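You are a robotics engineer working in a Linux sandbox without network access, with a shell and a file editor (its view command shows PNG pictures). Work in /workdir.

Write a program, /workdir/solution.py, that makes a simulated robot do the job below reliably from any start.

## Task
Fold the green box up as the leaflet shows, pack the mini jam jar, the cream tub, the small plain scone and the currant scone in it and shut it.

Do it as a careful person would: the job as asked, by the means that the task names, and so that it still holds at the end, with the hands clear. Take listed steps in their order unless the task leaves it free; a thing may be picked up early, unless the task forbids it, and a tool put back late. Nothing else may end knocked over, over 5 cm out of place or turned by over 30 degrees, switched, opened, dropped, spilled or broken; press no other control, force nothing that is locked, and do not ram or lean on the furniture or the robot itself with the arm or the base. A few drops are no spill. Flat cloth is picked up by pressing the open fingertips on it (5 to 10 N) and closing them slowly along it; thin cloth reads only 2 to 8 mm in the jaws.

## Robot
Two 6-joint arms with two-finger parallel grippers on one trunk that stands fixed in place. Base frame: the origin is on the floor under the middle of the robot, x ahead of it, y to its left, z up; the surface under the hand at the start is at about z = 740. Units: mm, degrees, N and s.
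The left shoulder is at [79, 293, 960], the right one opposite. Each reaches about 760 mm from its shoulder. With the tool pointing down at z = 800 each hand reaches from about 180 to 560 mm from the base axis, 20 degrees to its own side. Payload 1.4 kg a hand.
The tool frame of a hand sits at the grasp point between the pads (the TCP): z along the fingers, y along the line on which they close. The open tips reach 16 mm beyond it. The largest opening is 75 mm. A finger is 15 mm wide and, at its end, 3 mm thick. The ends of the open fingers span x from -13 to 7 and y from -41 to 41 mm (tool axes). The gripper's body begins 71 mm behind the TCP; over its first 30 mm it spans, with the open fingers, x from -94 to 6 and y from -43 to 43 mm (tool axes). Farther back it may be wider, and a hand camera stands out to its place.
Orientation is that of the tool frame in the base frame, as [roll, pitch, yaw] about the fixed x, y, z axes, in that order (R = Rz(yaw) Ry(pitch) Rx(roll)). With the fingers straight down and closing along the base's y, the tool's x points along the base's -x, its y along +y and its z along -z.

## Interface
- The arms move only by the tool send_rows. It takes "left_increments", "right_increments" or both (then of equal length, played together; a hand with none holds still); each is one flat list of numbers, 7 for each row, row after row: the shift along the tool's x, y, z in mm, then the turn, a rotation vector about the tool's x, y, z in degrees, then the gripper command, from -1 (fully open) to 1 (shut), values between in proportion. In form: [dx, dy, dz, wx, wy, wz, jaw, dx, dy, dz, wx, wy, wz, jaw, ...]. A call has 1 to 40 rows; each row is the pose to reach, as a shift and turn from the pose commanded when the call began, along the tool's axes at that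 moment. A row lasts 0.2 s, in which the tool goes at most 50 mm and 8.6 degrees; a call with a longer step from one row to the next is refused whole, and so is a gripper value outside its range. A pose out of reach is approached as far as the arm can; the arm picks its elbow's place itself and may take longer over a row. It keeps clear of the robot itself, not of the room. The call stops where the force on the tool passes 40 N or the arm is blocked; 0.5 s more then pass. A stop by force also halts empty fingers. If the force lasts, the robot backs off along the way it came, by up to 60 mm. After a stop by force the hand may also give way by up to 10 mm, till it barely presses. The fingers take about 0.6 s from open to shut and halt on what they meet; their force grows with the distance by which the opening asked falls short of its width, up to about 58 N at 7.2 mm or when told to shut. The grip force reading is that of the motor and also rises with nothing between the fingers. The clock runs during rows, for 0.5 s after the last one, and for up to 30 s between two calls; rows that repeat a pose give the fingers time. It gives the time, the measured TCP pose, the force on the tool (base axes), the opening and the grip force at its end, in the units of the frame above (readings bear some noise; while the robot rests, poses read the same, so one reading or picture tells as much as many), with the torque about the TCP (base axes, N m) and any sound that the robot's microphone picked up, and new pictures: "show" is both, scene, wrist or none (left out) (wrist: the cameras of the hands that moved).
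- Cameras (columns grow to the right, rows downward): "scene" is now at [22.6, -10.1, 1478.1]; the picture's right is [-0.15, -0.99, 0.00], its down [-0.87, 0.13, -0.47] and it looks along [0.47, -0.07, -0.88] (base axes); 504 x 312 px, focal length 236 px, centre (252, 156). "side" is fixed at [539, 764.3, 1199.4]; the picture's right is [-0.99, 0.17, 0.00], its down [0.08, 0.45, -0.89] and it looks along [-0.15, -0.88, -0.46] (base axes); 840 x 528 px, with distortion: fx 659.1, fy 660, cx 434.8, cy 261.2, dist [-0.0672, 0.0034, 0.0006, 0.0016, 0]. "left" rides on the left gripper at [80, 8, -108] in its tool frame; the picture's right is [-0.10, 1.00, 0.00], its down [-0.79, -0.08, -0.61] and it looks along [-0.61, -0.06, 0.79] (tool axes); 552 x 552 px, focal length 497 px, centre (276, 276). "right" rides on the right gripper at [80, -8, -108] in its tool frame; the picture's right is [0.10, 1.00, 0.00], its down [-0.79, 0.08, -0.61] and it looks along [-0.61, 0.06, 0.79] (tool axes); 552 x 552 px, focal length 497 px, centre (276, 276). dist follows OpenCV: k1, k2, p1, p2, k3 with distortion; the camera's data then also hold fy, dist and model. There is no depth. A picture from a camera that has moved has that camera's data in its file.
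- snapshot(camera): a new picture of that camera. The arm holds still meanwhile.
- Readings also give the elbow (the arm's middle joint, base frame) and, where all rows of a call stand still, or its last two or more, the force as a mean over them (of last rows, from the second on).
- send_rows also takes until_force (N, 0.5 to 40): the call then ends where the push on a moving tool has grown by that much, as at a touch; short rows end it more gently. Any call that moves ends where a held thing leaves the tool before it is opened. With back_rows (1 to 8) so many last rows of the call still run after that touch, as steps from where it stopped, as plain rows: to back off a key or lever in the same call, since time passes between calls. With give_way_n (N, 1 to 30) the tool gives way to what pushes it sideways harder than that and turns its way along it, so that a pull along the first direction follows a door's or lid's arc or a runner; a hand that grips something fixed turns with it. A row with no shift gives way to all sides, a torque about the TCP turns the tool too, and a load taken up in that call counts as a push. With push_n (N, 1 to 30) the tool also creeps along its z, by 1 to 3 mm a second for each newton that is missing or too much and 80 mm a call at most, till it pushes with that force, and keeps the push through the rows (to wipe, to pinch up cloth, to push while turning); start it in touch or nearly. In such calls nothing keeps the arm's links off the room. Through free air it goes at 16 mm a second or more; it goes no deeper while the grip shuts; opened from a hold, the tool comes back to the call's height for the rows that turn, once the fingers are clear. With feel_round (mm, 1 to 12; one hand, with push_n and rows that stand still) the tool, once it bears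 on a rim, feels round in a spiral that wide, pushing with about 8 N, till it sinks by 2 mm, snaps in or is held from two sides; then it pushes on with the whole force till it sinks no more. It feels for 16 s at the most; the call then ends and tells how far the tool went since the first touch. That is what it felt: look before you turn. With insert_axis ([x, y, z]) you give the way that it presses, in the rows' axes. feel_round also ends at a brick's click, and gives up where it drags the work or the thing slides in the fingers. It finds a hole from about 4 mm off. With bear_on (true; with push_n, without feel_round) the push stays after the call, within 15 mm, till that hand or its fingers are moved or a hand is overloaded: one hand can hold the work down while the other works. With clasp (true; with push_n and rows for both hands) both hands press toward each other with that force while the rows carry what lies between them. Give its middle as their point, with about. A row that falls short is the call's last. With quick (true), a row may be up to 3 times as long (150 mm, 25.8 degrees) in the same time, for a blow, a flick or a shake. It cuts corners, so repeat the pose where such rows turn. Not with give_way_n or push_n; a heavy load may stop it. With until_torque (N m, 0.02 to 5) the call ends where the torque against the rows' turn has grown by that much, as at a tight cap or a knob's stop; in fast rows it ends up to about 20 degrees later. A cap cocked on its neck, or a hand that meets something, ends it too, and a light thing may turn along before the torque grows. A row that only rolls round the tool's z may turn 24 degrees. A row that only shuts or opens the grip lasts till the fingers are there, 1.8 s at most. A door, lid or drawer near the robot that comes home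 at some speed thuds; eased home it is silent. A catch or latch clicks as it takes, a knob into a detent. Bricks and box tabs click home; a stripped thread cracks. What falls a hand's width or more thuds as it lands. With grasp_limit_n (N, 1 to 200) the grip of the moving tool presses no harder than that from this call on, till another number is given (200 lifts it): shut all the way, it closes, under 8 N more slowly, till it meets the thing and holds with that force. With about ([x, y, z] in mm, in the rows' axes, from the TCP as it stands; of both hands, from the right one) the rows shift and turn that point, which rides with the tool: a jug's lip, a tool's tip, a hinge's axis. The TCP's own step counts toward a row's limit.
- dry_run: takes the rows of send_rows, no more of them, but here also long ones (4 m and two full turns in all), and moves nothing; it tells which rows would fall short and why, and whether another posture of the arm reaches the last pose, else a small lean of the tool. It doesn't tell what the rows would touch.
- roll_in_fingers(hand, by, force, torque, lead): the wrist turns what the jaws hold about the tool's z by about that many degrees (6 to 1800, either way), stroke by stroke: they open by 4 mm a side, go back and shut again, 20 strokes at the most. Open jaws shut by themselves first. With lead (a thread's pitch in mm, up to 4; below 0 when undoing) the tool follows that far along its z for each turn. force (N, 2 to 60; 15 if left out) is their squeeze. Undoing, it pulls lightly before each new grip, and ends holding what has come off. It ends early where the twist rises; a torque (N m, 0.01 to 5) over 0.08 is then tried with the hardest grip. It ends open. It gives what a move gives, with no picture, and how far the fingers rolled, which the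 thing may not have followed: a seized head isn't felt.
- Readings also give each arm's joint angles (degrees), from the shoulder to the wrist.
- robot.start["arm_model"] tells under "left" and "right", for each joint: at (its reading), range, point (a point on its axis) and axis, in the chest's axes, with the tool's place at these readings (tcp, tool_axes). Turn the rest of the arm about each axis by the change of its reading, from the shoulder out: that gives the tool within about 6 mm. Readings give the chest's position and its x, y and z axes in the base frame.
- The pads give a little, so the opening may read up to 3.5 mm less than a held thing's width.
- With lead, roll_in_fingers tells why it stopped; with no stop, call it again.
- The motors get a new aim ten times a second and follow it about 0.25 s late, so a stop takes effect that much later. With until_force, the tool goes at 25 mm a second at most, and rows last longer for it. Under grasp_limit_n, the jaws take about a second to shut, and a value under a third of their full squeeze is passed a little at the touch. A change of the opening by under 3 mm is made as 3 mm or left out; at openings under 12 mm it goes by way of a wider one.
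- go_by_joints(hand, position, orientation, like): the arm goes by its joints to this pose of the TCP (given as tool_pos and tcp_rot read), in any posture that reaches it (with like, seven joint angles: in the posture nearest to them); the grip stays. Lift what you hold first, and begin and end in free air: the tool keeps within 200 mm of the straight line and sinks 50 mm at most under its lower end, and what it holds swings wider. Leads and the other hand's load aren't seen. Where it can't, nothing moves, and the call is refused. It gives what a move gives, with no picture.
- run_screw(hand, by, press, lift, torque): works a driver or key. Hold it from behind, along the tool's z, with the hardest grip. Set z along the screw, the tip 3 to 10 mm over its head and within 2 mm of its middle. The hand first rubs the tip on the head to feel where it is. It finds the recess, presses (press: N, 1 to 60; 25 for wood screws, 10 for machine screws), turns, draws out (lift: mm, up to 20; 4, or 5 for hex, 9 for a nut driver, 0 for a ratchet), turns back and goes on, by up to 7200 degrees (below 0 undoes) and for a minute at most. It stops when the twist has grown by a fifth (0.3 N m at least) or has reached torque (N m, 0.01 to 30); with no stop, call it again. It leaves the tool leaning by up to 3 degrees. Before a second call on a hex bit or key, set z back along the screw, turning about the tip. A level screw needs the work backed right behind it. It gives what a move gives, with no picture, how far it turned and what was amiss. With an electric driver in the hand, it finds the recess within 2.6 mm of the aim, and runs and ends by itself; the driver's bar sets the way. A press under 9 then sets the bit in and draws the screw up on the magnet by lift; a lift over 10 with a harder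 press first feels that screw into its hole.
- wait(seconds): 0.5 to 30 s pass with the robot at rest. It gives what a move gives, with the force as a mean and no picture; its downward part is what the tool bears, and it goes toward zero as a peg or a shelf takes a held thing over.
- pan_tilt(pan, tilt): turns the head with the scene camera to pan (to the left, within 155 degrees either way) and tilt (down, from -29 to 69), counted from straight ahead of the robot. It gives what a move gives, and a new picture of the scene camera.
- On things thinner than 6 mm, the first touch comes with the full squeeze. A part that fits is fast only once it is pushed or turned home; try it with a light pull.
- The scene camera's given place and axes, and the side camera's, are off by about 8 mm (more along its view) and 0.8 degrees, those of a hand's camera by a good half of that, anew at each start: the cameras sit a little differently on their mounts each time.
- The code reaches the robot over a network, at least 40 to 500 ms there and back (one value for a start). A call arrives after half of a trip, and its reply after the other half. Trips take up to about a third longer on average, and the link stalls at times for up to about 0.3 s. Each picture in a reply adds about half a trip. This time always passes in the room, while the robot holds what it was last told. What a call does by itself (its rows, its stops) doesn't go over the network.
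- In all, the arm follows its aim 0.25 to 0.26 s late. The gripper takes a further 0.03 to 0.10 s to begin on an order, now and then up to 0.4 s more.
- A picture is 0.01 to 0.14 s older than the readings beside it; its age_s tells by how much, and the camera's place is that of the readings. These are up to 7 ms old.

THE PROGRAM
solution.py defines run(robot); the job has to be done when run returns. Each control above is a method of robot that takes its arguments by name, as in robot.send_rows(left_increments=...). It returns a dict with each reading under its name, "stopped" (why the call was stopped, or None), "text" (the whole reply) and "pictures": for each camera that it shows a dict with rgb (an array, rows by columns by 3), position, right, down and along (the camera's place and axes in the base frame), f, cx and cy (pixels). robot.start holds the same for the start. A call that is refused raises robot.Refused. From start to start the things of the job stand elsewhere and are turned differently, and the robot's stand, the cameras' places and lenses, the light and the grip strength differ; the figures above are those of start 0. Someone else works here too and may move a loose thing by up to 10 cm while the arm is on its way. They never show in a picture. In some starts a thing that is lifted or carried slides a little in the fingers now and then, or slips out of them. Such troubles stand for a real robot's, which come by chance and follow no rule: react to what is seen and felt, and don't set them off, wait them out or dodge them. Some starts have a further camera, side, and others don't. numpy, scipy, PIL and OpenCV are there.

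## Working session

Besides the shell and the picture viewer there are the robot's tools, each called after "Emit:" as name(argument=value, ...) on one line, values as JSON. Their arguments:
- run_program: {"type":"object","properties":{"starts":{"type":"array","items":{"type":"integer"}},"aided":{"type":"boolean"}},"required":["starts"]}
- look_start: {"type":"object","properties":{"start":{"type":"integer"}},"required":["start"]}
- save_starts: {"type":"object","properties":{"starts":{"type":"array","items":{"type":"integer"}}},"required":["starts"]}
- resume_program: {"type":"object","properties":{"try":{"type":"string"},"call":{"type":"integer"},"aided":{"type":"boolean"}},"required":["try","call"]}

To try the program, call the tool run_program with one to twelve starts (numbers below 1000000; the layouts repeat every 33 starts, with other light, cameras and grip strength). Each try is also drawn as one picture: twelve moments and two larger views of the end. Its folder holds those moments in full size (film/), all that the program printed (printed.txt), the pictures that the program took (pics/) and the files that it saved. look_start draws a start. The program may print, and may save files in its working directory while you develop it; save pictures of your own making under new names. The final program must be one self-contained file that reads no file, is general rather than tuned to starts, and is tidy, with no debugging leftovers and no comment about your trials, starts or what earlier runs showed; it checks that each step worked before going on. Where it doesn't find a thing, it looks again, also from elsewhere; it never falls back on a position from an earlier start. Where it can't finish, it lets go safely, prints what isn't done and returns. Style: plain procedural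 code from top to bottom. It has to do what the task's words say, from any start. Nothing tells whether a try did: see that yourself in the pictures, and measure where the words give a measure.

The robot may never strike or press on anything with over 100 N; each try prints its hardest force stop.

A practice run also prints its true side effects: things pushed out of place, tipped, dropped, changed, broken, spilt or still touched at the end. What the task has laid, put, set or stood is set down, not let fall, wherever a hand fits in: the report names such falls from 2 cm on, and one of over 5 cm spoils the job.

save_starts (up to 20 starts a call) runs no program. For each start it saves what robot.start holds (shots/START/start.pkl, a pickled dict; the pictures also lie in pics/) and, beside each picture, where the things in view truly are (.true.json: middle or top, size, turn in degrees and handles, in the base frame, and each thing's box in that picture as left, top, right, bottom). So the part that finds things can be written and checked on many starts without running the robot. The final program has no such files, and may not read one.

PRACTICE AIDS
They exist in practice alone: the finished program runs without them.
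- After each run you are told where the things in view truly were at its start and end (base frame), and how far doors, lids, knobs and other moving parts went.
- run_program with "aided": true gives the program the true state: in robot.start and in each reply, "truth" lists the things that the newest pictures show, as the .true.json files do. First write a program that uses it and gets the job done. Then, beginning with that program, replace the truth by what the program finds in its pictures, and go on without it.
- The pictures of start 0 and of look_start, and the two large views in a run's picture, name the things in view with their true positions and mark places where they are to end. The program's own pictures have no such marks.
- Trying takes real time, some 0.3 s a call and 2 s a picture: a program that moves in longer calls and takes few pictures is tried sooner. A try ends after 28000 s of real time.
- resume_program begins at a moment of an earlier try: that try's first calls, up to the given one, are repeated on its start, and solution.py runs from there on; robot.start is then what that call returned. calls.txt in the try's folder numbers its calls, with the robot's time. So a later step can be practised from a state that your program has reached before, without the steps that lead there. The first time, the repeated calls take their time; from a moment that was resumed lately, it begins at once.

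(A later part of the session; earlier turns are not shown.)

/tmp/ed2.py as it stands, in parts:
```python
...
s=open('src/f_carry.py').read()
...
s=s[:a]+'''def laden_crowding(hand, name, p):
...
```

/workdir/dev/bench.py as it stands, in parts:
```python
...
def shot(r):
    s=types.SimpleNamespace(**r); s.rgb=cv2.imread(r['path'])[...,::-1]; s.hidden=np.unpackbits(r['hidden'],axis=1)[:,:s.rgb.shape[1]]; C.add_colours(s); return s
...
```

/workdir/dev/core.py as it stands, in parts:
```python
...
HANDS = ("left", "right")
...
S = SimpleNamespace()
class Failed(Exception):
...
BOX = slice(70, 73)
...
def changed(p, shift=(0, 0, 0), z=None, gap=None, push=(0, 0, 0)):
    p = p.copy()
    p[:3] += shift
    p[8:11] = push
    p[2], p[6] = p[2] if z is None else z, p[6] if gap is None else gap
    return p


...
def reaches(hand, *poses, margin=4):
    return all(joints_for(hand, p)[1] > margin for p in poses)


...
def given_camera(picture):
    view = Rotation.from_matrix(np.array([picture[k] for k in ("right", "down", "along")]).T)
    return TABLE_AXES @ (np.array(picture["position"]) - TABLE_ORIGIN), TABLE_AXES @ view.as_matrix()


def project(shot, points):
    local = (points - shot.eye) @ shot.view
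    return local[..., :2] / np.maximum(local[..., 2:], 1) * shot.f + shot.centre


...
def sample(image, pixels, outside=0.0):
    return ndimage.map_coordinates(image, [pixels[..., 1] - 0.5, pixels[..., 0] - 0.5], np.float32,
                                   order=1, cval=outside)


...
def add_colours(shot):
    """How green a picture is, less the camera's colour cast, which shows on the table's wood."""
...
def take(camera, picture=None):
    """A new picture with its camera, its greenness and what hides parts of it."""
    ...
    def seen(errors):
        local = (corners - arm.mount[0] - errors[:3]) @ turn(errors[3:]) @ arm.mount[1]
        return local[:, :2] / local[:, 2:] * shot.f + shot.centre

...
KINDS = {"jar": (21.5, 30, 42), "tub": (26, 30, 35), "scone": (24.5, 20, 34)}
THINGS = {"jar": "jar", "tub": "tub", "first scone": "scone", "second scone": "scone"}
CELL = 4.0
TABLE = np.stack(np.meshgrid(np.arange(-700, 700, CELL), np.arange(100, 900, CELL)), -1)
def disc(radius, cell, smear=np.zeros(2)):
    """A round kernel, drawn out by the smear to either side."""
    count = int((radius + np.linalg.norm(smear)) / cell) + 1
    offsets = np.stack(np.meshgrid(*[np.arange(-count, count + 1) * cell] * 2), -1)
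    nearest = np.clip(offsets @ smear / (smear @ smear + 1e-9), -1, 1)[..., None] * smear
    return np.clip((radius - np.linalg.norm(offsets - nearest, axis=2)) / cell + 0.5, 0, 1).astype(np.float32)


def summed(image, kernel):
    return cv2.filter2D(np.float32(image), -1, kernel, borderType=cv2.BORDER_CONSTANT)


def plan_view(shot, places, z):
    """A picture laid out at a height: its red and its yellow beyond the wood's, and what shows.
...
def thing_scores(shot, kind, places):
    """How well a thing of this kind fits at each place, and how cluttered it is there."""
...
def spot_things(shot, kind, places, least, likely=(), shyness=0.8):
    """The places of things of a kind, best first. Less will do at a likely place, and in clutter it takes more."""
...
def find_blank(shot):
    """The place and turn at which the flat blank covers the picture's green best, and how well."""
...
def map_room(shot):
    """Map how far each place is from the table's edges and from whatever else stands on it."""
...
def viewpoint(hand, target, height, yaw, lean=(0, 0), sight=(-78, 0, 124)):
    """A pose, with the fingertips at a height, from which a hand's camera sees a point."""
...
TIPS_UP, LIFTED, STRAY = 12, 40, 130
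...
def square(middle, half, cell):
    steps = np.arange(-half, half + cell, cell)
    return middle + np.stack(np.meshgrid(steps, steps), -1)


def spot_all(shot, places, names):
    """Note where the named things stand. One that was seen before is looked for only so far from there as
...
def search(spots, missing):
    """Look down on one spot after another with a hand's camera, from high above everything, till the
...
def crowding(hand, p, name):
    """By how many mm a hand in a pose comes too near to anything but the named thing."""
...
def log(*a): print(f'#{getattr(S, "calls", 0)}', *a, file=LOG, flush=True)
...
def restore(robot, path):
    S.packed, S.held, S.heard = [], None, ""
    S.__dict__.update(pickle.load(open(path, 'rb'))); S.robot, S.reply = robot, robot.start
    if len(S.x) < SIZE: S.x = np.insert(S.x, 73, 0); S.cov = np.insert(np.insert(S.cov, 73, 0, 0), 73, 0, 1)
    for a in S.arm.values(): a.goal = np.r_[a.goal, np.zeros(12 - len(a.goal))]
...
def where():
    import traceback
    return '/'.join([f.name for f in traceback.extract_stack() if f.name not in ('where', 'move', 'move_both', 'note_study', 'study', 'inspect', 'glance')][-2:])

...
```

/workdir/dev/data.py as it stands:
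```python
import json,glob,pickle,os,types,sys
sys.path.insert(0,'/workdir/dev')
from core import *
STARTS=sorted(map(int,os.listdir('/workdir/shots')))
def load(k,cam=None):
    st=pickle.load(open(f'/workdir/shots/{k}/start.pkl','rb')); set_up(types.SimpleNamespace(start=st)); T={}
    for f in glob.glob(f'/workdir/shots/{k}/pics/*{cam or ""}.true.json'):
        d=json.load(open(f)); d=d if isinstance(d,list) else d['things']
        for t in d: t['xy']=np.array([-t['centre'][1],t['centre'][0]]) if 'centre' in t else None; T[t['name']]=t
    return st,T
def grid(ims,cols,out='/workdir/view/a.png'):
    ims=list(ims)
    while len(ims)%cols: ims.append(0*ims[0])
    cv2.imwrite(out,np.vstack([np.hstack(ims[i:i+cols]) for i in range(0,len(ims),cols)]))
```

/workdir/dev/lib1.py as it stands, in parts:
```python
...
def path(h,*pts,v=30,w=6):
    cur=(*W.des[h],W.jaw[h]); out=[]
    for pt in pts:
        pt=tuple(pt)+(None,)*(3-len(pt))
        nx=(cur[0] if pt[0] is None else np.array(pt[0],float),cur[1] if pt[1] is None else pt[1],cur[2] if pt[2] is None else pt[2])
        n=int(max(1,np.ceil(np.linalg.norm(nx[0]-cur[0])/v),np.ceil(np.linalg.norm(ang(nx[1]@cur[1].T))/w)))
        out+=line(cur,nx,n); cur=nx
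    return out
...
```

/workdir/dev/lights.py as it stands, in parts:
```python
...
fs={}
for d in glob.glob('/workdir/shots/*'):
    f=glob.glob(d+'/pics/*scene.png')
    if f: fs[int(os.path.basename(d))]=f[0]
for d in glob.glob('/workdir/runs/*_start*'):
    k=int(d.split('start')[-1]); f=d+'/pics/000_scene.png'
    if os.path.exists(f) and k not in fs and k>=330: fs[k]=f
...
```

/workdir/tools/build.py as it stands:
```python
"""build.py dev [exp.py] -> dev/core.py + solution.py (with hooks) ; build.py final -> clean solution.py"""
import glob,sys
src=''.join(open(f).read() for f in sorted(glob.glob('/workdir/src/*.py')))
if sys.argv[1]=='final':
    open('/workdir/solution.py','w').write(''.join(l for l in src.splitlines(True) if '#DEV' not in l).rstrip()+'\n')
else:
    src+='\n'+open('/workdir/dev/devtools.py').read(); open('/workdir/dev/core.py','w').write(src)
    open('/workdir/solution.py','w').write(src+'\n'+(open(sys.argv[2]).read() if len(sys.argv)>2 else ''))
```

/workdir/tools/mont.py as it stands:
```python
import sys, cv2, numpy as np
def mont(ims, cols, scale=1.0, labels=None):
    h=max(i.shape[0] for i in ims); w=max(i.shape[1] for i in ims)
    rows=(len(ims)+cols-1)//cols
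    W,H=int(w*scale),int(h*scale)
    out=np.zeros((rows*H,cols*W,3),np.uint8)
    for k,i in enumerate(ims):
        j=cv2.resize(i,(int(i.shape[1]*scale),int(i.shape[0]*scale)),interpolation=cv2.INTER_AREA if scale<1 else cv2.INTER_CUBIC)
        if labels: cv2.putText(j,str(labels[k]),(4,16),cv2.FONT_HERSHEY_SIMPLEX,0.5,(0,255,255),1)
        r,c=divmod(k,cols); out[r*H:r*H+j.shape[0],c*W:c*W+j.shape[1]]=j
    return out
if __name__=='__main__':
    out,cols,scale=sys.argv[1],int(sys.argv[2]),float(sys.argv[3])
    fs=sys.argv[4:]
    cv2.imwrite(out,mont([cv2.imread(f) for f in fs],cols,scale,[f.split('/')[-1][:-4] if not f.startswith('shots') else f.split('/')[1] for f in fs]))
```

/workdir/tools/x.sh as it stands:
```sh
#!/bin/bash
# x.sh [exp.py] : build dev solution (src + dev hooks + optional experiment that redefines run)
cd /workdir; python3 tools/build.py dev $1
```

```bash
cd /workdir/dev && cat > t_cover.py <<'E'
from data import *
import core as C
st,T=load(3018)
def shot_of(path):
    j=json.load(open(path+'.json')); j['rgb']=cv2.imread(path+'.png')[...,::-1]; return j
S.things={}
import pickle
sh=take('scene',shot_of('/workdir/runs/136_start3018/pics/038_scene')); sh.hidden[:]=0; sh.hidden[115:185,:72]=1; sh.hidden[115:185,432:]=1; add_colours(sh)
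sc,b=find_blank(sh); S.x[BOX]=b; print(sc,b)
print(spot_all(sh,TABLE,THINGS)); map_room(sh); print(S.table_end,S.table_front)
for y in (280,360,440,520,600,680):
    row=[]
    for x in (-520,-420,-320,-210,-110,0,110,320,480):
        spot=np.array([x,y],float); hand="left" if x<0 else "right"
        out=spot-S.arm[hand].links[0][:2]; s=''
        p=viewpoint(hand,np.r_[spot,30],265,np.degrees(np.arctan2(-out[0],out[1])),sight=(-45,0,124))
        row.append(None if p is None else (round(float(crowding(hand,p,None)),1),bool(reaches(hand,changed(p,(0,0,50))))))
    print(y,row)
fit,cl=thing_scores(sh,'scone',TABLE)
for p in ((-263,524),(-391,493)):
    d=np.linalg.norm(TABLE-p,axis=2); i=np.unravel_index(np.where(d<25,fit,-9).argmax(),fit.shape); print(p,TABLE[i],fit[i],cl[i])
v=plan_view(sh,TABLE,27)
ims=[]
for a in (v.red*400+128,v.yellow*300+128,v.wood*255,v.glare*255,v.busy*255,fit*255,(S.air_room>0)*255,(S.floor_room>0)*255):
    ims.append(np.clip(a,0,255).astype(np.uint8)[::-1])
grid([cv2.resize(i,None,fx=2,fy=2,interpolation=0) for i in ims],2)
E
python3 t_cover.py; grep -n "def reaches" -A6 ../src/*.py
```

```text
0.8858733 (np.float64(12.0), np.float64(412.0), -3)
#0 spotted {'jar': array([205., 552.]), 'tub': array([295., 491.])} ['first scone', 'second scone']
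['first scone', 'second scone']
568.0 248.0
280 [(inf, False), None, None, None, (inf, False), (inf, False), (inf, False), None, (inf, False)]
360 [(inf, False), (inf, False), (inf, False), (inf, False), (inf, False), (inf, False), (inf, False), (inf, False), (inf, False)]
440 [(inf, False), (inf, False), (inf, False), (inf, False), (inf, False), (inf, False), (inf, False), (inf, False), (inf, False)]
520 [(inf, False), (inf, False), (inf, False), (inf, False), (inf, False), (inf, False), (inf, False), (inf, False), (inf, False)]
600 [(inf, False), (0.0, True), (inf, False), (inf, False), (inf, False), (0.0, True), (inf, False), (inf, False), (inf, False)]
680 [(inf, False), (0.0, True), (0.0, True), (0.0, True), (0.0, True), (0.0, True), (0.0, True), (0.0, True), (0.0, True)]
(-263, 524) [-260.  520.] 0.3419851 0.6495447
(-391, 493) [-404.  500.] 0.39654273 0.408058
../src/c_move.py:86:def reaches(hand, *poses, margin=4):
../src/c_move.py-87-    return all(joints_for(hand, p)[1] > margin for p in poses)
../src/c_move.py-88-
../src/c_move.py-89-
../src/c_move.py-90-def hand_spheres(hand, p):
../src/c_move.py-91-    return body_spheres(hand, joints_for(hand, p)[0], p[6])
../src/c_move.py-92-
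```

View /workdir/view/a.png

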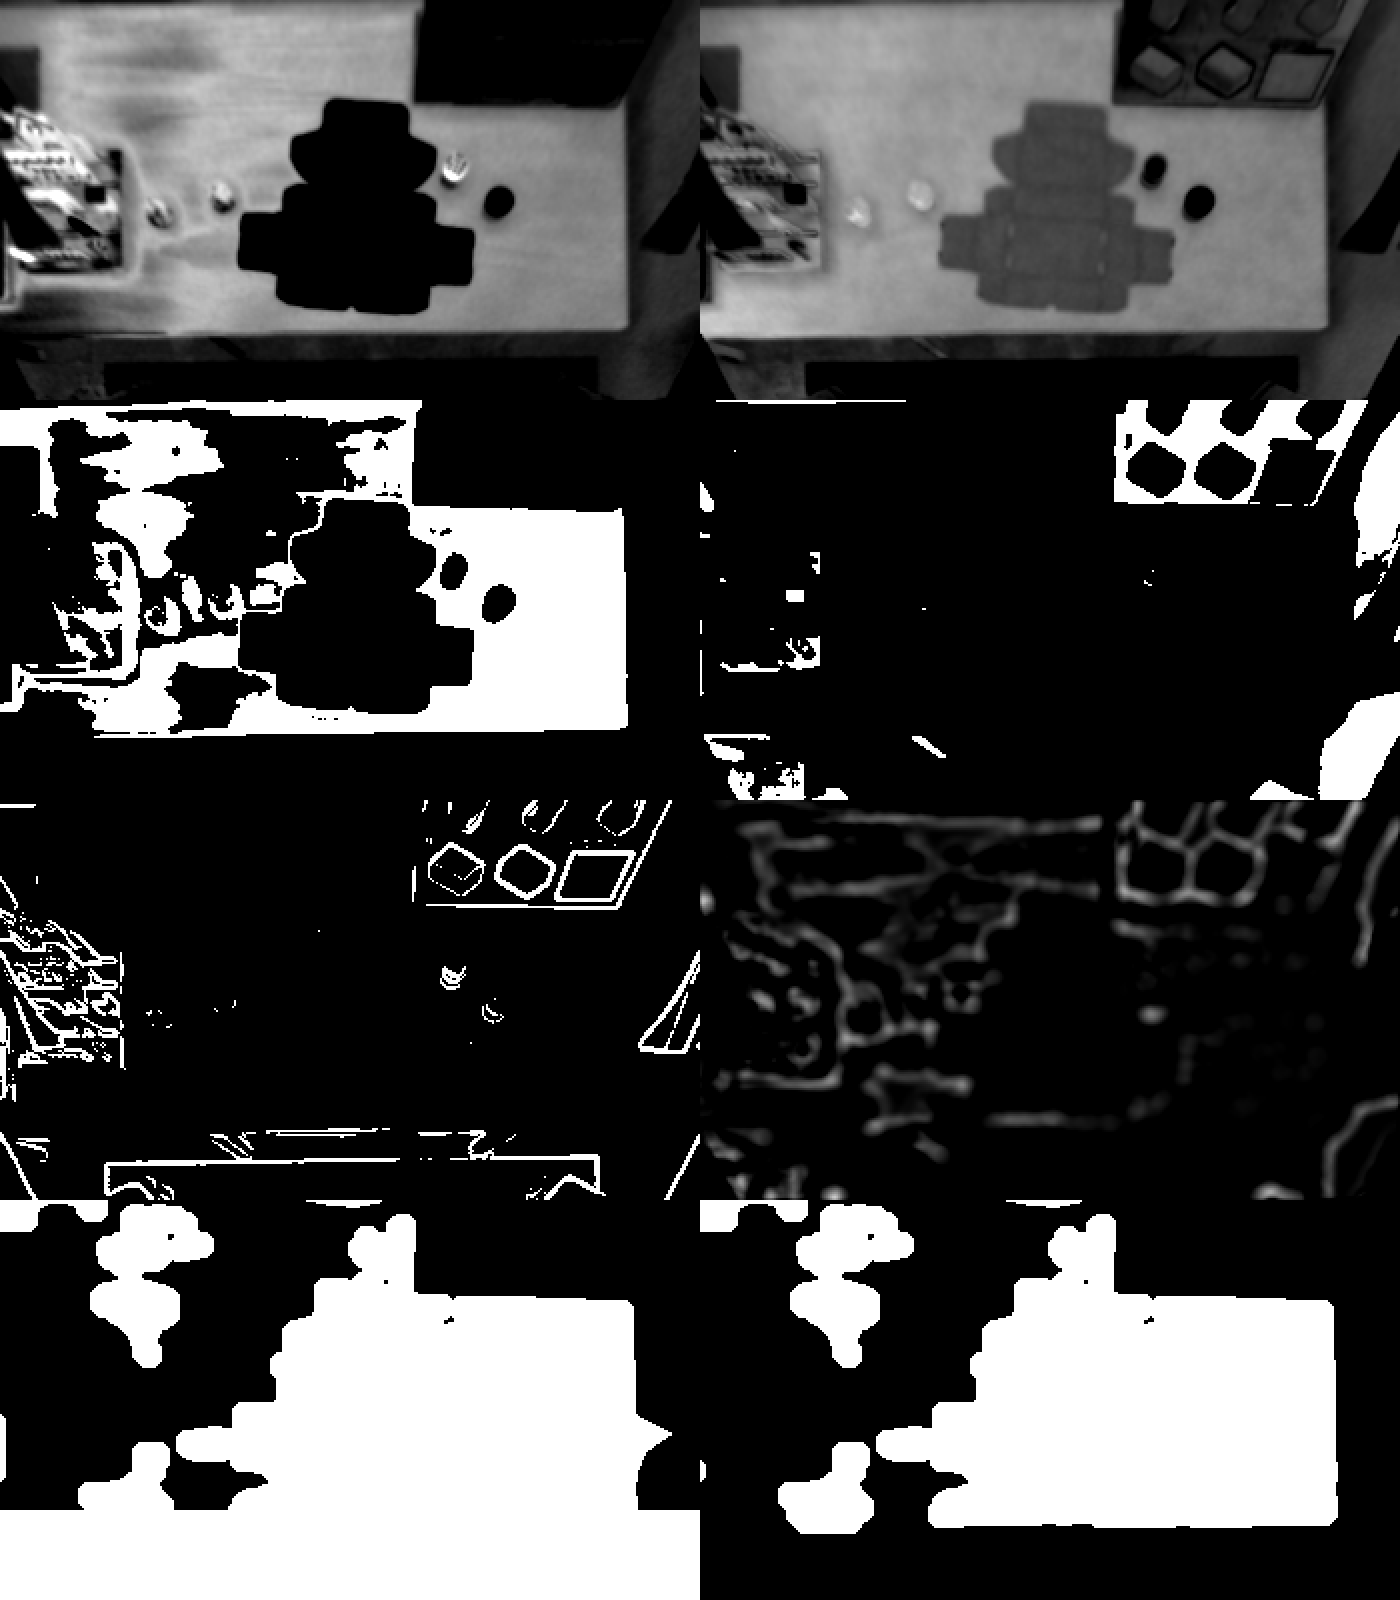

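```bash
cd /workdir/dev && cat > t_bright.py <<'E'
from data import *
import re
fs={}
for d in glob.glob('/workdir/shots/*'): fs[int(os.path.basename(d))]=d+'/pics/000_scene'
for d in sorted(glob.glob('/workdir/runs/*_start*')):
    k=int(d.split('start')[-1])
    if os.path.exists(d+'/pics/000_scene.json') and k not in fs and k>=330: fs[k]=d+'/pics/000_scene'
load(0); out={c:[] for c in ('scene','left','right')}
for k,f in fs.items():
  for c in out:
    g=f.replace('scene',c)
    if not os.path.exists(g+'.png'): continue
    im=cv2.imread(g+'.png')[...,::-1].astype(float)+1; r=np.log(im[...,0]/im[...,1]); y=np.log(im[...,1]/im[...,2])
    w=(r>.1)&(r<.5)&(y>.3)&(y<.9)
    if w.sum()>2000: out[c].append((int(np.percentile(im[...,0][w],50)),int(np.percentile(im[...,0][w],90)),k))
for c,v in out.items():
    v.sort(); print(c,len(v),'pct',np.percentile([a[0] for a in v],[0,5,25,50,75,95,100]),'\n  low',v[:4],'\n  top',v[-9:])
for n in ('000','003','004','021','038'):
    im=cv2.imread(f'/workdir/runs/136_start3018/pics/{n}_scene.png'); print(n,im[200:215,150:170].mean((0,1))[::-1], im[270:290,230:260].mean((0,1))[::-1])
E
python3 t_bright.py
```

```text
scene 255 pct [104.  119.  132.5 144.  154.  171.  224. ] 
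  low [(104, 127, 72), (107, 127, 2113), (108, 147, 450), (109, 138, 378)] 
  top [(175, 204, 4008), (176, 197, 2000), (179, 222, 2213), (179, 232, 430), (180, 204, 2008), (182, 210, 2005), (184, 217, 28), (205, 238, 673), (224, 256, 3018)]
left 255 pct [108. 133. 150. 160. 172. 191. 210.] 
  low [(108, 116, 25), (112, 117, 678), (122, 131, 65), (123, 134, 72)] 
  top [(197, 209, 81), (198, 232, 670), (198, 234, 94), (200, 214, 359), (200, 225, 50), (202, 211, 2005), (203, 220, 2214), (204, 232, 390), (210, 217, 7)]
right 255 pct [ 98.  118.7 133.  144.  157.  173.3 206. ] 
  low [(98, 105, 105), (102, 111, 20), (103, 113, 413), (103, 114, 2018)] 
  top [(175, 191, 34), (176, 186, 5), (176, 190, 684), (180, 189, 24), (183, 195, 2221), (187, 206, 81), (204, 232, 380), (205, 219, 94), (206, 223, 28)]
000 [254.3 214.6 130.2] [108.1 106.6  99.7]
003 [252.  205.  120.7] [106.2 104.6  97.6]
004 [251.8 205.  120.5] [106.4 104.9  97.8]
021 [251.5 204.5 120.1] [106.3 104.7  97.7]
038 [251.9 204.8 120.5] [106.2 104.7  97.6]
```

```bash
cd /workdir/dev && cat > t_gain.py <<'E'
"""head survey on saved starts, with the exposure raised so that the wood's median red is LEVEL"""
from data import *
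import core as C, time
C.log=lambda *a: None
levels=[int(a) for a in sys.argv[1].split(',')]; ks=[int(a) for a in sys.argv[2:]] or STARTS
def wood_level(im):
    im=im.astype(float)+1; r=np.log(im[...,0]/im[...,1]); y=np.log(im[...,1]/im[...,2]); return np.median(im[...,0][(r>.1)&(r<.5)&(y>.3)&(y<.9)])
res={l:dict(n=0,miss=[],false=[],blank=[],err=[],lost=[],gained=[]) for l in [0]+levels}
cache='/workdir/dev/gain_base.pkl'; base=pickle.load(open(cache,'rb')) if os.path.exists(cache) else {}
for k in ks:
    st,T=load(k); pic=st['pictures']['scene']; rgb=np.asarray(pic['rgb']); tb=T['green box']
    for l in [0]+levels:
        R=res[l]; im=rgb if l==0 else np.clip(rgb*(l/wood_level(rgb)),0,255).astype(np.uint8)
        sh=take('scene',dict(pic,rgb=im)); S.x[BOX]=(*tb['xy'],tb['yaw']+90); S.things={}
        for kind in KINDS:
            tr=[t['xy'] for n,t in T.items() if kind in n]; found=spot_things(sh,kind,TABLE,0.44)[:len(tr)]
            for p in tr:
                px=project(sh,np.array([[*(p+o),30] for o in ((0,0),(30,0),(-30,0),(0,30),(0,-30))])); S.things[len(S.things)]=p
                if sample(sh.hidden,px,1).max()==0:
                    R['n']+=1; d=min([np.linalg.norm(p-q) for q in found]+[99])
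                    if d>35: R['miss'].append((k,kind[0]))
            R['false']+=[(k,kind[0]) for q in found if min([np.linalg.norm(p-q) for p in tr]+[99])>35]
        map_room(sh); free=(S.floor_room>0)&(abs(TABLE[...,0])<550)&(TABLE[...,1]<700)
        if l==0 and k not in base: base[k]=free
        R['lost'].append((int((base[k]&~free).sum()*CELL**2/100),k)); R['gained'].append((int((~base[k]&free).sum()*CELL**2/100),k))
pickle.dump(base,open(cache,'wb'))
for l,R in res.items():
    print('level',l,'n',R['n'],'miss',len(R['miss']),R['miss'][:6],'false',len(R['false']),R['false'][:6],'\n   lost cm2 median',np.median([a for a,_ in R['lost']]),sorted(R['lost'])[-4:],'gained',np.median([a for a,_ in R['gained']]),sorted(R['gained'])[-3:])
E
time python3 t_gain.py 90,185,205,225
```

```text
level 0 n 217 miss 0 [] false 6 [(21, 's'), (29, 'j'), (72, 's'), (3018, 's'), (3018, 's'), (4014, 's')] 
   lost cm2 median 0.0 [(0, 4015), (0, 4016), (0, 4017), (0, 4018)] gained 0.0 [(0, 4016), (0, 4017), (0, 4018)]
level 90 n 217 miss 2 [(81, 's'), (2013, 't')] false 4 [(34, 's'), (72, 's'), (4015, 's'), (4016, 's')] 
   lost cm2 median 0.0 [(20, 4001), (21, 59), (23, 2008), (28, 21)] gained 4.0 [(22, 66), (33, 4008), (416, 3018)]
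level 185 n 217 miss 3 [(76, 'j'), (76, 't'), (76, 's')] false 27 [(0, 's'), (6, 's'), (11, 's'), (13, 's'), (15, 's'), (15, 's')] 
   lost cm2 median 8.0 [(278, 85), (289, 111), (512, 2017), (2392, 76)] gained 0.0 [(13, 4010), (16, 13), (406, 3018)]
level 205 n 217 miss 27 [(7, 'j'), (7, 't'), (7, 's'), (18, 's'), (26, 's'), (32, 's')] false 61 [(0, 's'), (0, 's'), (1, 's'), (1, 's'), (6, 's'), (7, 's')] 
   lost cm2 median 155.0 [(980, 7), (1055, 2013), (1257, 4010), (2394, 76)] gained 0.0 [(11, 4001), (23, 81), (403, 3018)]
level 225 n 217 miss 91 [(2, 't'), (3, 'j'), (3, 't'), (3, 's'), (4, 's'), (7, 'j')] false 133 [(0, 's'), (0, 's'), (1, 's'), (1, 's'), (2, 's'), (6, 's')] 
   lost cm2 median 539.0 [(2285, 4011), (2396, 76), (2514, 19), (2569, 2000)] gained 0.0 [(239, 2), (343, 7), (441, 4011)]
real	1m57.959s
user	1m54.703s
sys	0m1.174s
```

```bash
cd /workdir/dev && cat > t_hue.py <<'E'
from data import *
rows={'plain':[], 'currant':[]}
for k in STARTS:
    st,T=load(k); sh=take('scene',st['pictures']['scene']); S.x[BOX]=(*T['green box']['xy'],T['green box']['yaw']+90)
    v=plan_view(sh,TABLE,27); fit,_=thing_scores(sh,'scone',TABLE)
    px=project(sh,np.dstack([TABLE,27+0*TABLE[...,0]])); g=np.log(sample(sh.smooth[...,1],px,100))
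    for n,t in T.items():
        if 'scone' in n:
            d=np.linalg.norm(TABLE-t['xy'],axis=2); i=np.unravel_index(np.where(d<25,fit,-9).argmax(),fit.shape)
            d=np.linalg.norm(TABLE-TABLE[i],axis=2); a=d<19; b=(d>38)&(d<60)&v.wood
            if v.seen[d<40].all() and b.sum()>50: rows['plain' if 'plain' in n else 'currant'].append([v.red[a].mean()-v.red[b].mean(),v.yellow[a].mean()-v.yellow[b].mean(),g[a].mean()-g[b].mean(),v.yellow[b].std(),v.red[b].std()])
np.set_printoptions(precision=3)
for n,r in rows.items(): print(n,len(r),'red yellow bright ystd rstd\n',np.percentile(r,[0,10,50,90,100],axis=0))
print([k for k in STARTS if k in (77,387,999,673)])
E
python3 t_hue.py
```

```text
plain 38 red yellow bright ystd rstd
 [[ 0.08   0.063 -0.109  0.014  0.008]
 [ 0.087  0.072 -0.077  0.016  0.01 ]
 [ 0.098  0.096 -0.04   0.023  0.014]
 [ 0.106  0.119  0.043  0.033  0.032]
 [ 0.148  0.124  0.126  0.042  0.04 ]]
currant 47 red yellow bright ystd rstd
 [[ 0.069  0.032 -0.169  0.01   0.006]
 [ 0.083  0.059 -0.104  0.014  0.008]
 [ 0.093  0.08  -0.054  0.019  0.012]
 [ 0.1    0.106 -0.007  0.033  0.018]
 [ 0.108  0.118  0.021  0.056  0.025]]
[77, 999]
```

```bash
cd /workdir && python3 - <<'E'
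import sys; sys.path.insert(0,'tools'); from sub import sub
sub('d','''    """How green a picture is, less the camera's colour cast, which shows on the table's wood."""''','''    """How green a picture is, less the camera's colour cast, and how far it is overexposed. Both show on
    the table's wood."""''')
sub('d','''    wood = sample(np.log(red / green), pixels)[sample(shot.hidden, pixels, 1) == 0]
    wood = wood[(wood > 0.1) & (wood < 0.5)]
    if len(wood) > 40:
        red = red * np.exp(np.clip(0.23 - np.median(wood), -0.18, 0.02))
''','''    redness, shot.exposure = sample(np.log(red / green), pixels), 1
    wood = (sample(shot.hidden, pixels, 1) == 0) & (redness > 0.1) & (redness < 0.5)
    if wood.sum() > 40:
        shot.exposure = max(np.percentile(sample(red, pixels)[wood], 30) / LEVEL, 1)
        red = red * np.exp(np.clip(0.23 - np.median(redness[wood]), -0.18, 0.02))
''')
sub('d','''def add_colours(shot):''','''LEVEL = float(__import__("os").environ.get("LEVEL", 155))


def add_colours(shot):''')
sub('e','''    The cameras bleach what is bright; that is undone, so that hues hold in sunlight."""''','''    The cameras bleach what is bright; that is undone, so that hues hold in sunlight. Where the red is
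    burnt out, the yellow stands in for it."""''')
sub('e','''(colours / 259) ** 2.2) / 2.2''','''(colours / 259 / shot.exposure) ** 2.2) / 2.2''')
sub('e','''    view.wood = seen &''','''    view.red = np.where(colours[0] > 252, np.maximum(view.red, view.yellow), view.red)
    view.wood = seen &''')
sub('f','''not reaches(hand, changed(p, (0, 0, 50))):''','''p[2] < 150 and not reaches(hand, changed(p, (0, 0, 50))):''')
E
tools/x.sh; cd dev; (LEVEL=155 python3 t_gain.py 185,205,225 > /tmp/a.txt & LEVEL=135 python3 t_gain.py 185,205,225 > /tmp/b.txt; wait); cat /tmp/a.txt; echo; cat /tmp/b.txt
```

```text
level 0 n 217 miss 0 [] false 6 [(21, 's'), (29, 'j'), (72, 's'), (3018, 's'), (3018, 's'), (4014, 's')] 
   lost cm2 median 0.0 [(1, 97), (1, 2005), (2, 24), (8, 2008)] gained 0.0 [(5, 4014), (7, 4008), (414, 3018)]
level 185 n 217 miss 0 [] false 21 [(0, 's'), (6, 's'), (11, 's'), (13, 's'), (15, 's'), (21, 's')] 
   lost cm2 median 3.0 [(16, 98), (29, 4015), (42, 2013), (69, 76)] gained 0.0 [(8, 98), (13, 26), (407, 3018)]
level 205 n 217 miss 0 [] false 32 [(0, 's'), (1, 's'), (1, 's'), (6, 's'), (11, 's'), (13, 's')] 
   lost cm2 median 4.0 [(48, 26), (125, 4015), (150, 80), (176, 4000)] gained 0.0 [(9, 98), (11, 999), (409, 3018)]
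level 225 n 217 miss 5 [(80, 's'), (81, 's'), (83, 's'), (94, 's'), (4000, 's')] false 59 [(0, 's'), (0, 's'), (1, 's'), (2, 's'), (6, 's'), (6, 's')] 
   lost cm2 median 7.0 [(52, 26), (71, 2006), (158, 80), (495, 4000)] gained 0.0 [(14, 4002), (17, 72), (414, 3018)]

level 0 n 217 miss 0 [] false 6 [(21, 's'), (29, 'j'), (34, 's'), (72, 's'), (3018, 's'), (4014, 's')] 
   lost cm2 median 0.0 [(8, 24), (9, 4001), (25, 21), (25, 2008)] gained 0.0 [(9, 4008), (10, 97), (416, 3018)]
level 185 n 217 miss 0 [] false 22 [(0, 's'), (6, 's'), (11, 's'), (13, 's'), (15, 's'), (21, 's')] 
   lost cm2 median 2.0 [(19, 71), (19, 74), (26, 21), (26, 2008)] gained 0.0 [(9, 4008), (10, 97), (411, 3018)]
level 205 n 217 miss 1 [(81, 's')] false 34 [(0, 's'), (0, 's'), (1, 's'), (1, 's'), (6, 's'), (11, 's')] 
   lost cm2 median 3.0 [(29, 2008), (51, 999), (60, 80), (79, 4000)] gained 0.0 [(9, 97), (9, 4008), (411, 3018)]
level 225 n 217 miss 5 [(78, 's'), (80, 's'), (81, 's'), (83, 's'), (94, 's')] false 58 [(0, 's'), (0, 's'), (1, 's'), (2, 's'), (6, 's'), (6, 's')] 
   lost cm2 median 5.0 [(34, 116), (48, 98), (50, 999), (55, 80)] gained 0.0 [(13, 4002), (17, 72), (415, 3018)]
```

```bash
cd /workdir/dev && cat > t_false.py <<'E'
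from data import *
import core as C
C.log=lambda *a: None
def wood_level(im):
    im=im.astype(float)+1; r=np.log(im[...,0]/im[...,1]); y=np.log(im[...,1]/im[...,2]); return np.median(im[...,0][(r>.1)&(r<.5)&(y>.3)&(y<.9)])
l=int(sys.argv[1]); ims=[]; F=[]; TR=[]
for k in STARTS:
    st,T=load(k); pic=st['pictures']['scene']; rgb=np.asarray(pic['rgb'])
    im=rgb if l==0 else np.clip(rgb*(l/wood_level(rgb)),0,255).astype(np.uint8)
    sh=take('scene',dict(pic,rgb=im)); tr=[t['xy'] for n,t in T.items() if 'scone' in n]
    fit,cl=thing_scores(sh,'scone',TABLE); s=fit-.8*cl
    for p in tr:
        d=np.linalg.norm(TABLE-p,axis=2); px=project(sh,np.array([[*(p+o),30] for o in ((0,0),(30,0),(-30,0),(0,30),(0,-30))]))
        if sample(sh.hidden,px,1).max()==0: TR.append((round(float(s[d<30].max()),2),k))
        s[d<45]=0
    i=np.unravel_index(s.argmax(),s.shape); F.append((round(float(s.max()),2),k,TABLE[i],im,project(sh,np.r_[TABLE[i],27])))
F.sort(key=lambda f:-f[0]); print('true',sorted(TR)[:8],np.median([t[0] for t in TR])); print('false >.44:',sum(f[0]>.44 for f in F),[(f[0],f[1],*map(int,f[2])) for f in F[:8]])
for f in F[:16]:
    c=cv2.resize(cv2.getRectSubPix(f[3][...,::-1].copy(),(50,50),tuple(map(float,f[4]))),None,fx=3,fy=3); cv2.putText(c,f'{f[1]} {f[0]}',(3,12),0,.45,(255,0,0)); ims.append(c)
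grid(ims,8,f'/workdir/view/f{l}.png')
E
export LEVEL=150; python3 t_false.py 0 & python3 t_false.py 215 > /tmp/b.txt; wait; cat /tmp/b.txt; cd ..; rm -f view/a.png; python3 tools/mont.py view/a.png 1 1 view/f0.png view/f215.png
```

```text
true [(0.5, 81), (0.51, 114), (0.53, 75), (0.55, 83), (0.56, 2008), (0.59, 94), (0.6, 67), (0.64, 78)] 0.77
false >.44: 5 [(0.66, 48, -684, 108), (0.63, 21, -680, 240), (0.51, 3018, -688, 844), (0.46, 72, -480, 420), (0.46, 4014, -688, 376), (0.42, 2002, -500, 212), (0.42, 4016, -616, 508), (0.4, 66, -256, 500)]
true [(0.42, 81), (0.5, 80), (0.53, 78), (0.53, 114), (0.54, 75), (0.55, 2008), (0.57, 67), (0.57, 83)] 0.76
false >.44: 52 [(0.89, 72, -688, 880), (0.85, 15, -688, 876), (0.83, 2010, -688, 880), (0.82, 0, -692, 880), (0.8, 39, 152, 724), (0.75, 34, 52, 880), (0.73, 2001, 608, 640), (0.71, 6, -692, 880)]
```

View /workdir/view/a.png

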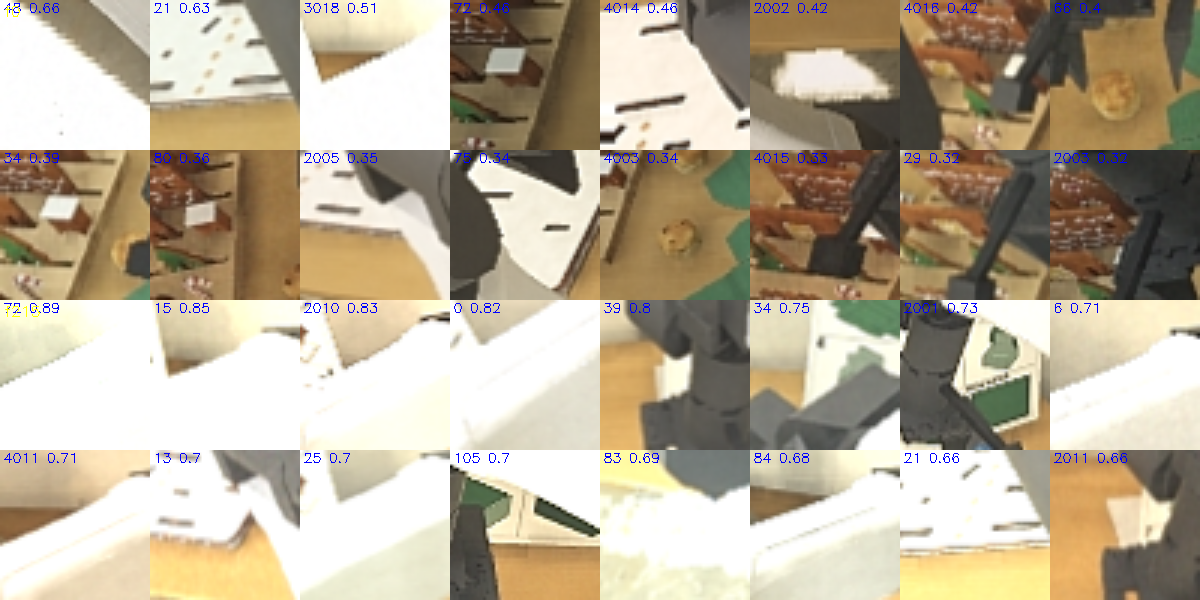

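```bash
cd /workdir && python3 - <<'E'
import sys; sys.path.insert(0,'tools'); from sub import sub
sub('e','''        match, radius = np.maximum(match, view.glare), radius - 3
''','''        on_table = summed(view.wood | view.card, disc(60, cell)) > 0.45 * summed(view.seen, disc(60, cell))
        match, radius = np.maximum(match, view.glare & on_table), radius - 3
''')
E
tools/x.sh; cd dev; export LEVEL=150; python3 t_false.py 0 & python3 t_false.py 215 > /tmp/b.txt; wait; cat /tmp/b.txt; cd ..; ls -d runs/*_start999 runs/*_start77 runs/*_start387 runs/*_start673 2>/dev/null;  rm -f view/a.png; python3 tools/mont.py view/a.png 1 1 view/f0.png view/f215.png
```

```text
true [(0.5, 81), (0.51, 114), (0.53, 75), (0.55, 83), (0.56, 2008), (0.59, 94), (0.6, 67), (0.64, 78)] 0.77
false >.44: 1 [(0.46, 72, -480, 420), (0.44, 3018, -472, 404), (0.42, 4016, -616, 508), (0.4, 66, -256, 500), (0.39, 34, -500, 468), (0.37, 2002, -512, 216), (0.36, 80, -392, 452), (0.35, 2005, -696, 272)]
true [(0.42, 81), (0.5, 80), (0.53, 78), (0.53, 114), (0.54, 75), (0.55, 2008), (0.57, 67), (0.57, 83)] 0.76
false >.44: 15 [(0.66, 2011, 192, 712), (0.63, 1, 48, 692), (0.57, 5, 232, 612), (0.57, 12, 356, 316), (0.56, 39, 152, 724), (0.54, 13, 224, 548), (0.53, 77, -332, 488), (0.51, 84, 24, 716)]
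runs/096_start387
runs/097_start999
runs/100_start77
runs/100_start999
runs/107_start673
```

View /workdir/view/a.png

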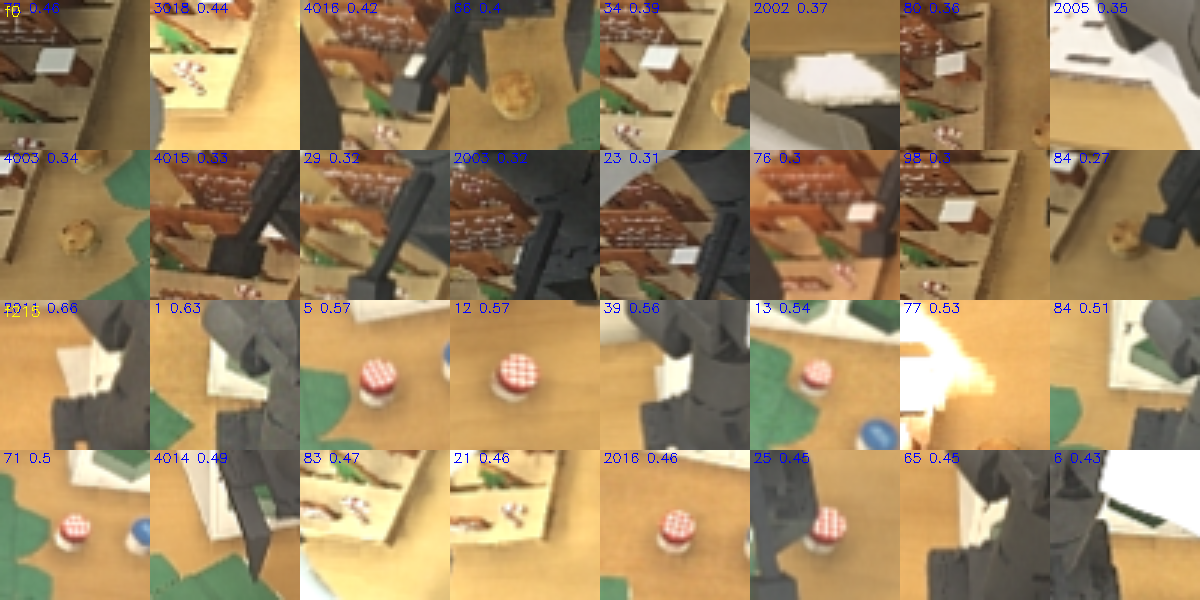

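```bash
cd /workdir && python3 - <<'E'
import sys; sys.path.insert(0,'tools'); from sub import sub
sub('f','''    """Note where the named things stand. One that was seen before is looked for only so far from there as
    it may have been moved. Returns the names of those that did not show plainly."""
    missing = list(names)
    for kind in {THINGS[name] for name in names}:
        alike = [name for name in THINGS if THINGS[name] == kind]
        for p in spot_things(shot, kind, places, 0.44, [S.things[name] for name in alike if name in S.things]):
            away = {name: np.linalg.norm(S.things[name] - p) if name in S.things else STRAY for name in alike}
            near = [name for name in alike if name in missing and away[name] <= STRAY]
            if near and all(away[name] > 35 for name in alike if name not in missing):
''','''    """Note where the named things stand. One that was seen before is looked for only so far from there as
    it may have been moved, and none where three close looks found nothing. Returns the names of those that
    did not show plainly."""
    missing = list(names)
    for kind in dict.fromkeys(THINGS[name] for name in names):
        alike = [name for name in THINGS if THINGS[name] == kind]
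        for p in spot_things(shot, kind, places, 0.44, [S.things[name] for name in alike if name in S.things]):
            away = {name: np.linalg.norm(S.things[name] - p) if name in S.things else STRAY for name in THINGS}
            near = [name for name in alike if name in missing and away[name] <= STRAY]
            if (near and all(away[name] > 35 for name in THINGS if name not in missing)
                    and sum(np.linalg.norm(p - q) < 25 for q in S.empty) < 3):
''')
sub('f','''    return found[0] if found else None
''','''    if not found:
        S.empty.append(S.things[name])
    return found[0] if found else None
''')
sub('f','for y in (280, 440, 600)]','for y in (340, 480, 620)]')
E
grep -n "S.things\b.*=\|S.things.pop\|del S.things" src/*.py | cut -c1-170; grep -h " close " runs/134_start2216/log.txt | head -2
```

```text
src/c_move.py:259:    S.things, S.packed, S.held, S.heard, S.table_end = {}, [], None, "", np.inf
src/f_carry.py:154:                S.things[name] = p
src/f_carry.py:182:        S.things = {name: place for name, place in S.things.items() if name not in missing}
src/f_carry.py:194:    found = spot_things(take(hand), THINGS[name], square(S.things[name], 135, 1.5), 0.3, shyness=0.3)
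src/f_carry.py:195:    others = [S.things[other] for other in S.things if other != name]
src/f_carry.py:207:    fit, away = thing_scores(take(hand), THINGS[name], places)[0], np.linalg.norm(places - S.things[name], axis=2)
src/f_carry.py:230:             for other, place in S.things.items() if other != name]
src/f_carry.py:279:        S.things[S.held[1]], S.held = tip(hand)[:2], None
src/f_carry.py:307:        view = viewpoint(hand, np.r_[S.things[name], 30], 150, yaw, sight=(-45, 0, 124))
src/f_carry.py:308:        travel(hand, grasp_pose(S.things[name], yaw, lean, z=62) if view is None else view)
src/f_carry.py:311:            S.things[name], p = place, grasp_pose(place, yaw, lean)
src/f_carry.py:324:    lack = [66 - np.linalg.norm(p[:2] - place) for other, place in S.things.items() if other != name and p[2] < 64]
src/f_carry.py:426:    costs = np.linalg.norm(places - S.things[name], axis=1) / 20 + tolls[::3, ::3].ravel()
src/f_carry.py:432:        costs += 3 * np.maximum(110 - np.linalg.norm(places - S.things[other], axis=1), 0)
src/f_carry.py:456:                S.things[name] = place
src/h_shut.py:54:        S.things[name] = on_box(pose(*slot, 0))[:2]
#37 close first scone [array([ 0.2, -0.8])] [array([-289.4,  471.2])]
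#44 close first scone [array([ 0.3, -1. ])] [array([-251.6,  504.8])]
```

```bash
cd /workdir && python3 - <<'E'
import sys; sys.path.insert(0,'tools'); from sub import sub
sub('c','''S.things, S.packed, S.held, S.heard, S.table_end = {}, [], None, "", np.inf''','''S.things, S.empty, S.packed, S.held, S.heard, S.table_end = {}, [], [], None, "", np.inf''')
E
sed -i 's/S.packed, S.held, S.heard = \[\], None, ""/S.empty, S.packed, S.held, S.heard = [], [], None, ""/' dev/devtools.py; tools/x.sh; cd dev; cat > t_close.py <<'E'
"""close looks of recorded runs: detection with the old exposure rule, the new one, and at raised exposure"""
from data import *
import core as C, re
st,_=load(0); MASK={}
for h in HANDS: S.arm[h].mounted=True; MASK[h]=take(h,st['pictures'][h]).hidden
def wood_level(im):
    im=im.astype(float)+1; r=np.log(im[...,0]/im[...,1]); y=np.log(im[...,1]/im[...,2]); w=(r>.1)&(r<.5)&(y>.3)&(y<.9); return np.median(im[...,0][w]) if w.sum()>500 else 150
def shot(j,rgb,h):
    s=SimpleNamespace(camera=h,rgb=rgb,f=j['f'],centre=np.array([j['cx'],j['cy']]),hidden=MASK[h]); s.eye,s.view=given_camera(j); add_colours(s); return s
def best(s,kind,p):
    pl=square(p,135,1.5); f=[q for q in spot_things(s,kind,pl,0.3,shyness=0.3) if abs(q-p).max()<60]; return f[0] if f else None
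R={}
for d in sorted(sum([glob.glob(f'/workdir/runs/{a}') for a in sys.argv[1:]],[])):
    L=[(m[1],np.array([float(m[2]),float(m[3])])) for m in re.finditer(r'close (jar|tub|first scone|second scone) \[.*?\] \[array\(\[ *(\S+?) *, *(\S+?) *\]',open(d+'/log.txt').read())]
    for f in sorted(glob.glob(d+'/pics/*[tf][t].json')+glob.glob(d+'/pics/*right.json')):
        j=json.load(open(f)); h='left' if 'left' in f else 'right'; eye,view=given_camera(j)
        if not 225<eye[2]<300: continue
        c=[(n,p) for n,p in L if np.linalg.norm((lambda l:l[:2]/l[2]*497+276)((np.r_[p,30]-eye)@view)-(268,105))<45]
        if not c: continue
        n,p=c[0]; kind=THINGS[n]; rgb=cv2.imread(f[:-4]+'png')[...,::-1]; C.LEVEL=1000; ref=best(shot(j,rgb,h),kind,p)
        if ref is None or np.linalg.norm(ref-p)>30: continue
        for tag,lev,l in (('new',150,0),('old215',1000,215),('new215',150,215)):
            C.LEVEL=lev; im=rgb if not l else np.clip(rgb*(l/wood_level(rgb)),0,255).astype(np.uint8); q=best(shot(j,im,h),kind,ref)
            R.setdefault((kind,tag),[]).append((99 if q is None else round(float(np.linalg.norm(q-ref)),1),f[14:-5].replace('/pics',''),int(wood_level(rgb))))
for k,v in sorted(R.items()): print(k,len(v),'median',np.median([a[0] for a in v]),'>3:',sum(a[0]>3 for a in v),sorted(v)[-2:])
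E
(python3 t_close.py '134_*' > /tmp/a.txt & python3 t_close.py '124_*' '100_start999' '100_start77' > /tmp/b.txt; wait); cat /tmp/a.txt; echo; cat /tmp/b.txt
```

```text
('jar', 'new') 19 median 0.0 >3: 0 [(0.1, '134_start2220/358_right', 153), (0.1, '134_start2221/061_right', 180)]
('jar', 'new215') 19 median 0.2 >3: 0 [(0.5, '134_start2226/382_right', 117), (0.6, '134_start2219/373_right', 143)]
('jar', 'old215') 19 median 0.2 >3: 0 [(0.3, '134_start2226/091_right', 130), (0.5, '134_start2226/382_right', 117)]
('scone', 'new') 43 median 0.1 >3: 0 [(1.4, '134_start2221/358_left', 188), (1.5, '134_start2225/042_left', 188)]
('scone', 'new215') 43 median 1.0 >3: 2 [(3.4, '134_start2218/442_left', 149), (4.2, '134_start2218/405_left', 145)]
('scone', 'old215') 43 median 1.9 >3: 5 [(3.4, '134_start2218/442_left', 149), (4.2, '134_start2218/405_left', 145)]
('tub', 'new') 23 median 0.0 >3: 0 [(0.1, '134_start2224/411_right', 167), (0.1, '134_start2226/045_right', 147)]
('tub', 'new215') 23 median 0.1 >3: 0 [(0.1, '134_start2226/053_right', 122), (0.3, '134_start2225/362_right', 151)]
('tub', 'old215') 23 median 0.1 >3: 0 [(0.2, '134_start2226/364_right', 137), (0.3, '134_start2225/362_right', 151)]

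('jar', 'new') 23 median 0.0 >3: 0 [(0.1, '124_start2210/094_right', 130), (0.2, '124_start2213/061_right', 189)]
('jar', 'new215') 23 median 0.1 >3: 0 [(0.4, '124_start2205/382_right', 127), (0.4, '124_start2213/061_right', 189)]
('jar', 'old215') 23 median 0.2 >3: 0 [(0.4, '124_start2212/474_right', 136), (0.4, '124_start2214/066_right', 149)]
('scone', 'new') 34 median 0.1 >3: 0 [(1.5, '124_start2215/064_left', 189), (1.6, '100_start77/080_left', 197)]
('scone', 'new215') 34 median 0.95 >3: 6 [(33.4, '100_start999/098_left', 161), (34.0, '100_start999/096_left', 157)]
('scone', 'old215') 34 median 1.9 >3: 8 [(44.0, '100_start999/096_left', 157), (59.6, '100_start999/098_left', 161)]
('tub', 'new') 22 median 0.1 >3: 0 [(0.1, '124_start664/383_right', 121), (0.2, '100_start77/044_right', 173)]
('tub', 'new215') 22 median 0.1 >3: 0 [(0.1, '124_start664/383_right', 121), (0.2, '100_start77/044_right', 173)]
('tub', 'old215') 22 median 0.1 >3: 0 [(0.2, '124_start2214/367_right', 129), (0.3, '124_start664/383_right', 121)]
```

```bash
cd /workdir && python3 - <<'E'
import sys; sys.path.insert(0,'tools'); from sub import sub
sub('d','''LEVEL = float(__import__("os").environ.get("LEVEL", 155))


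''','')
sub('d','30) / LEVEL, 1)','30) / 150, 1)')
E
cat > exp/e26.py <<'E'
_spot_all = spot_all
def spot_all(shot, places, names):
    k = int(os.getcwd().split('start')[-1])
    if shot.camera == 'scene' and 2227 <= k <= 2240:
        hid = [n for n in names if n in ('second scone', 'tub' if k % 2 else 'jar')]
        return _spot_all(shot, places, [n for n in names if n not in hid]) + hid
    return _spot_all(shot, places, names)
E
tools/x.sh exp/e26.py; tail -8 solution.py | head -3
```

```text
_spot_all = spot_all
def spot_all(shot, places, names):
```

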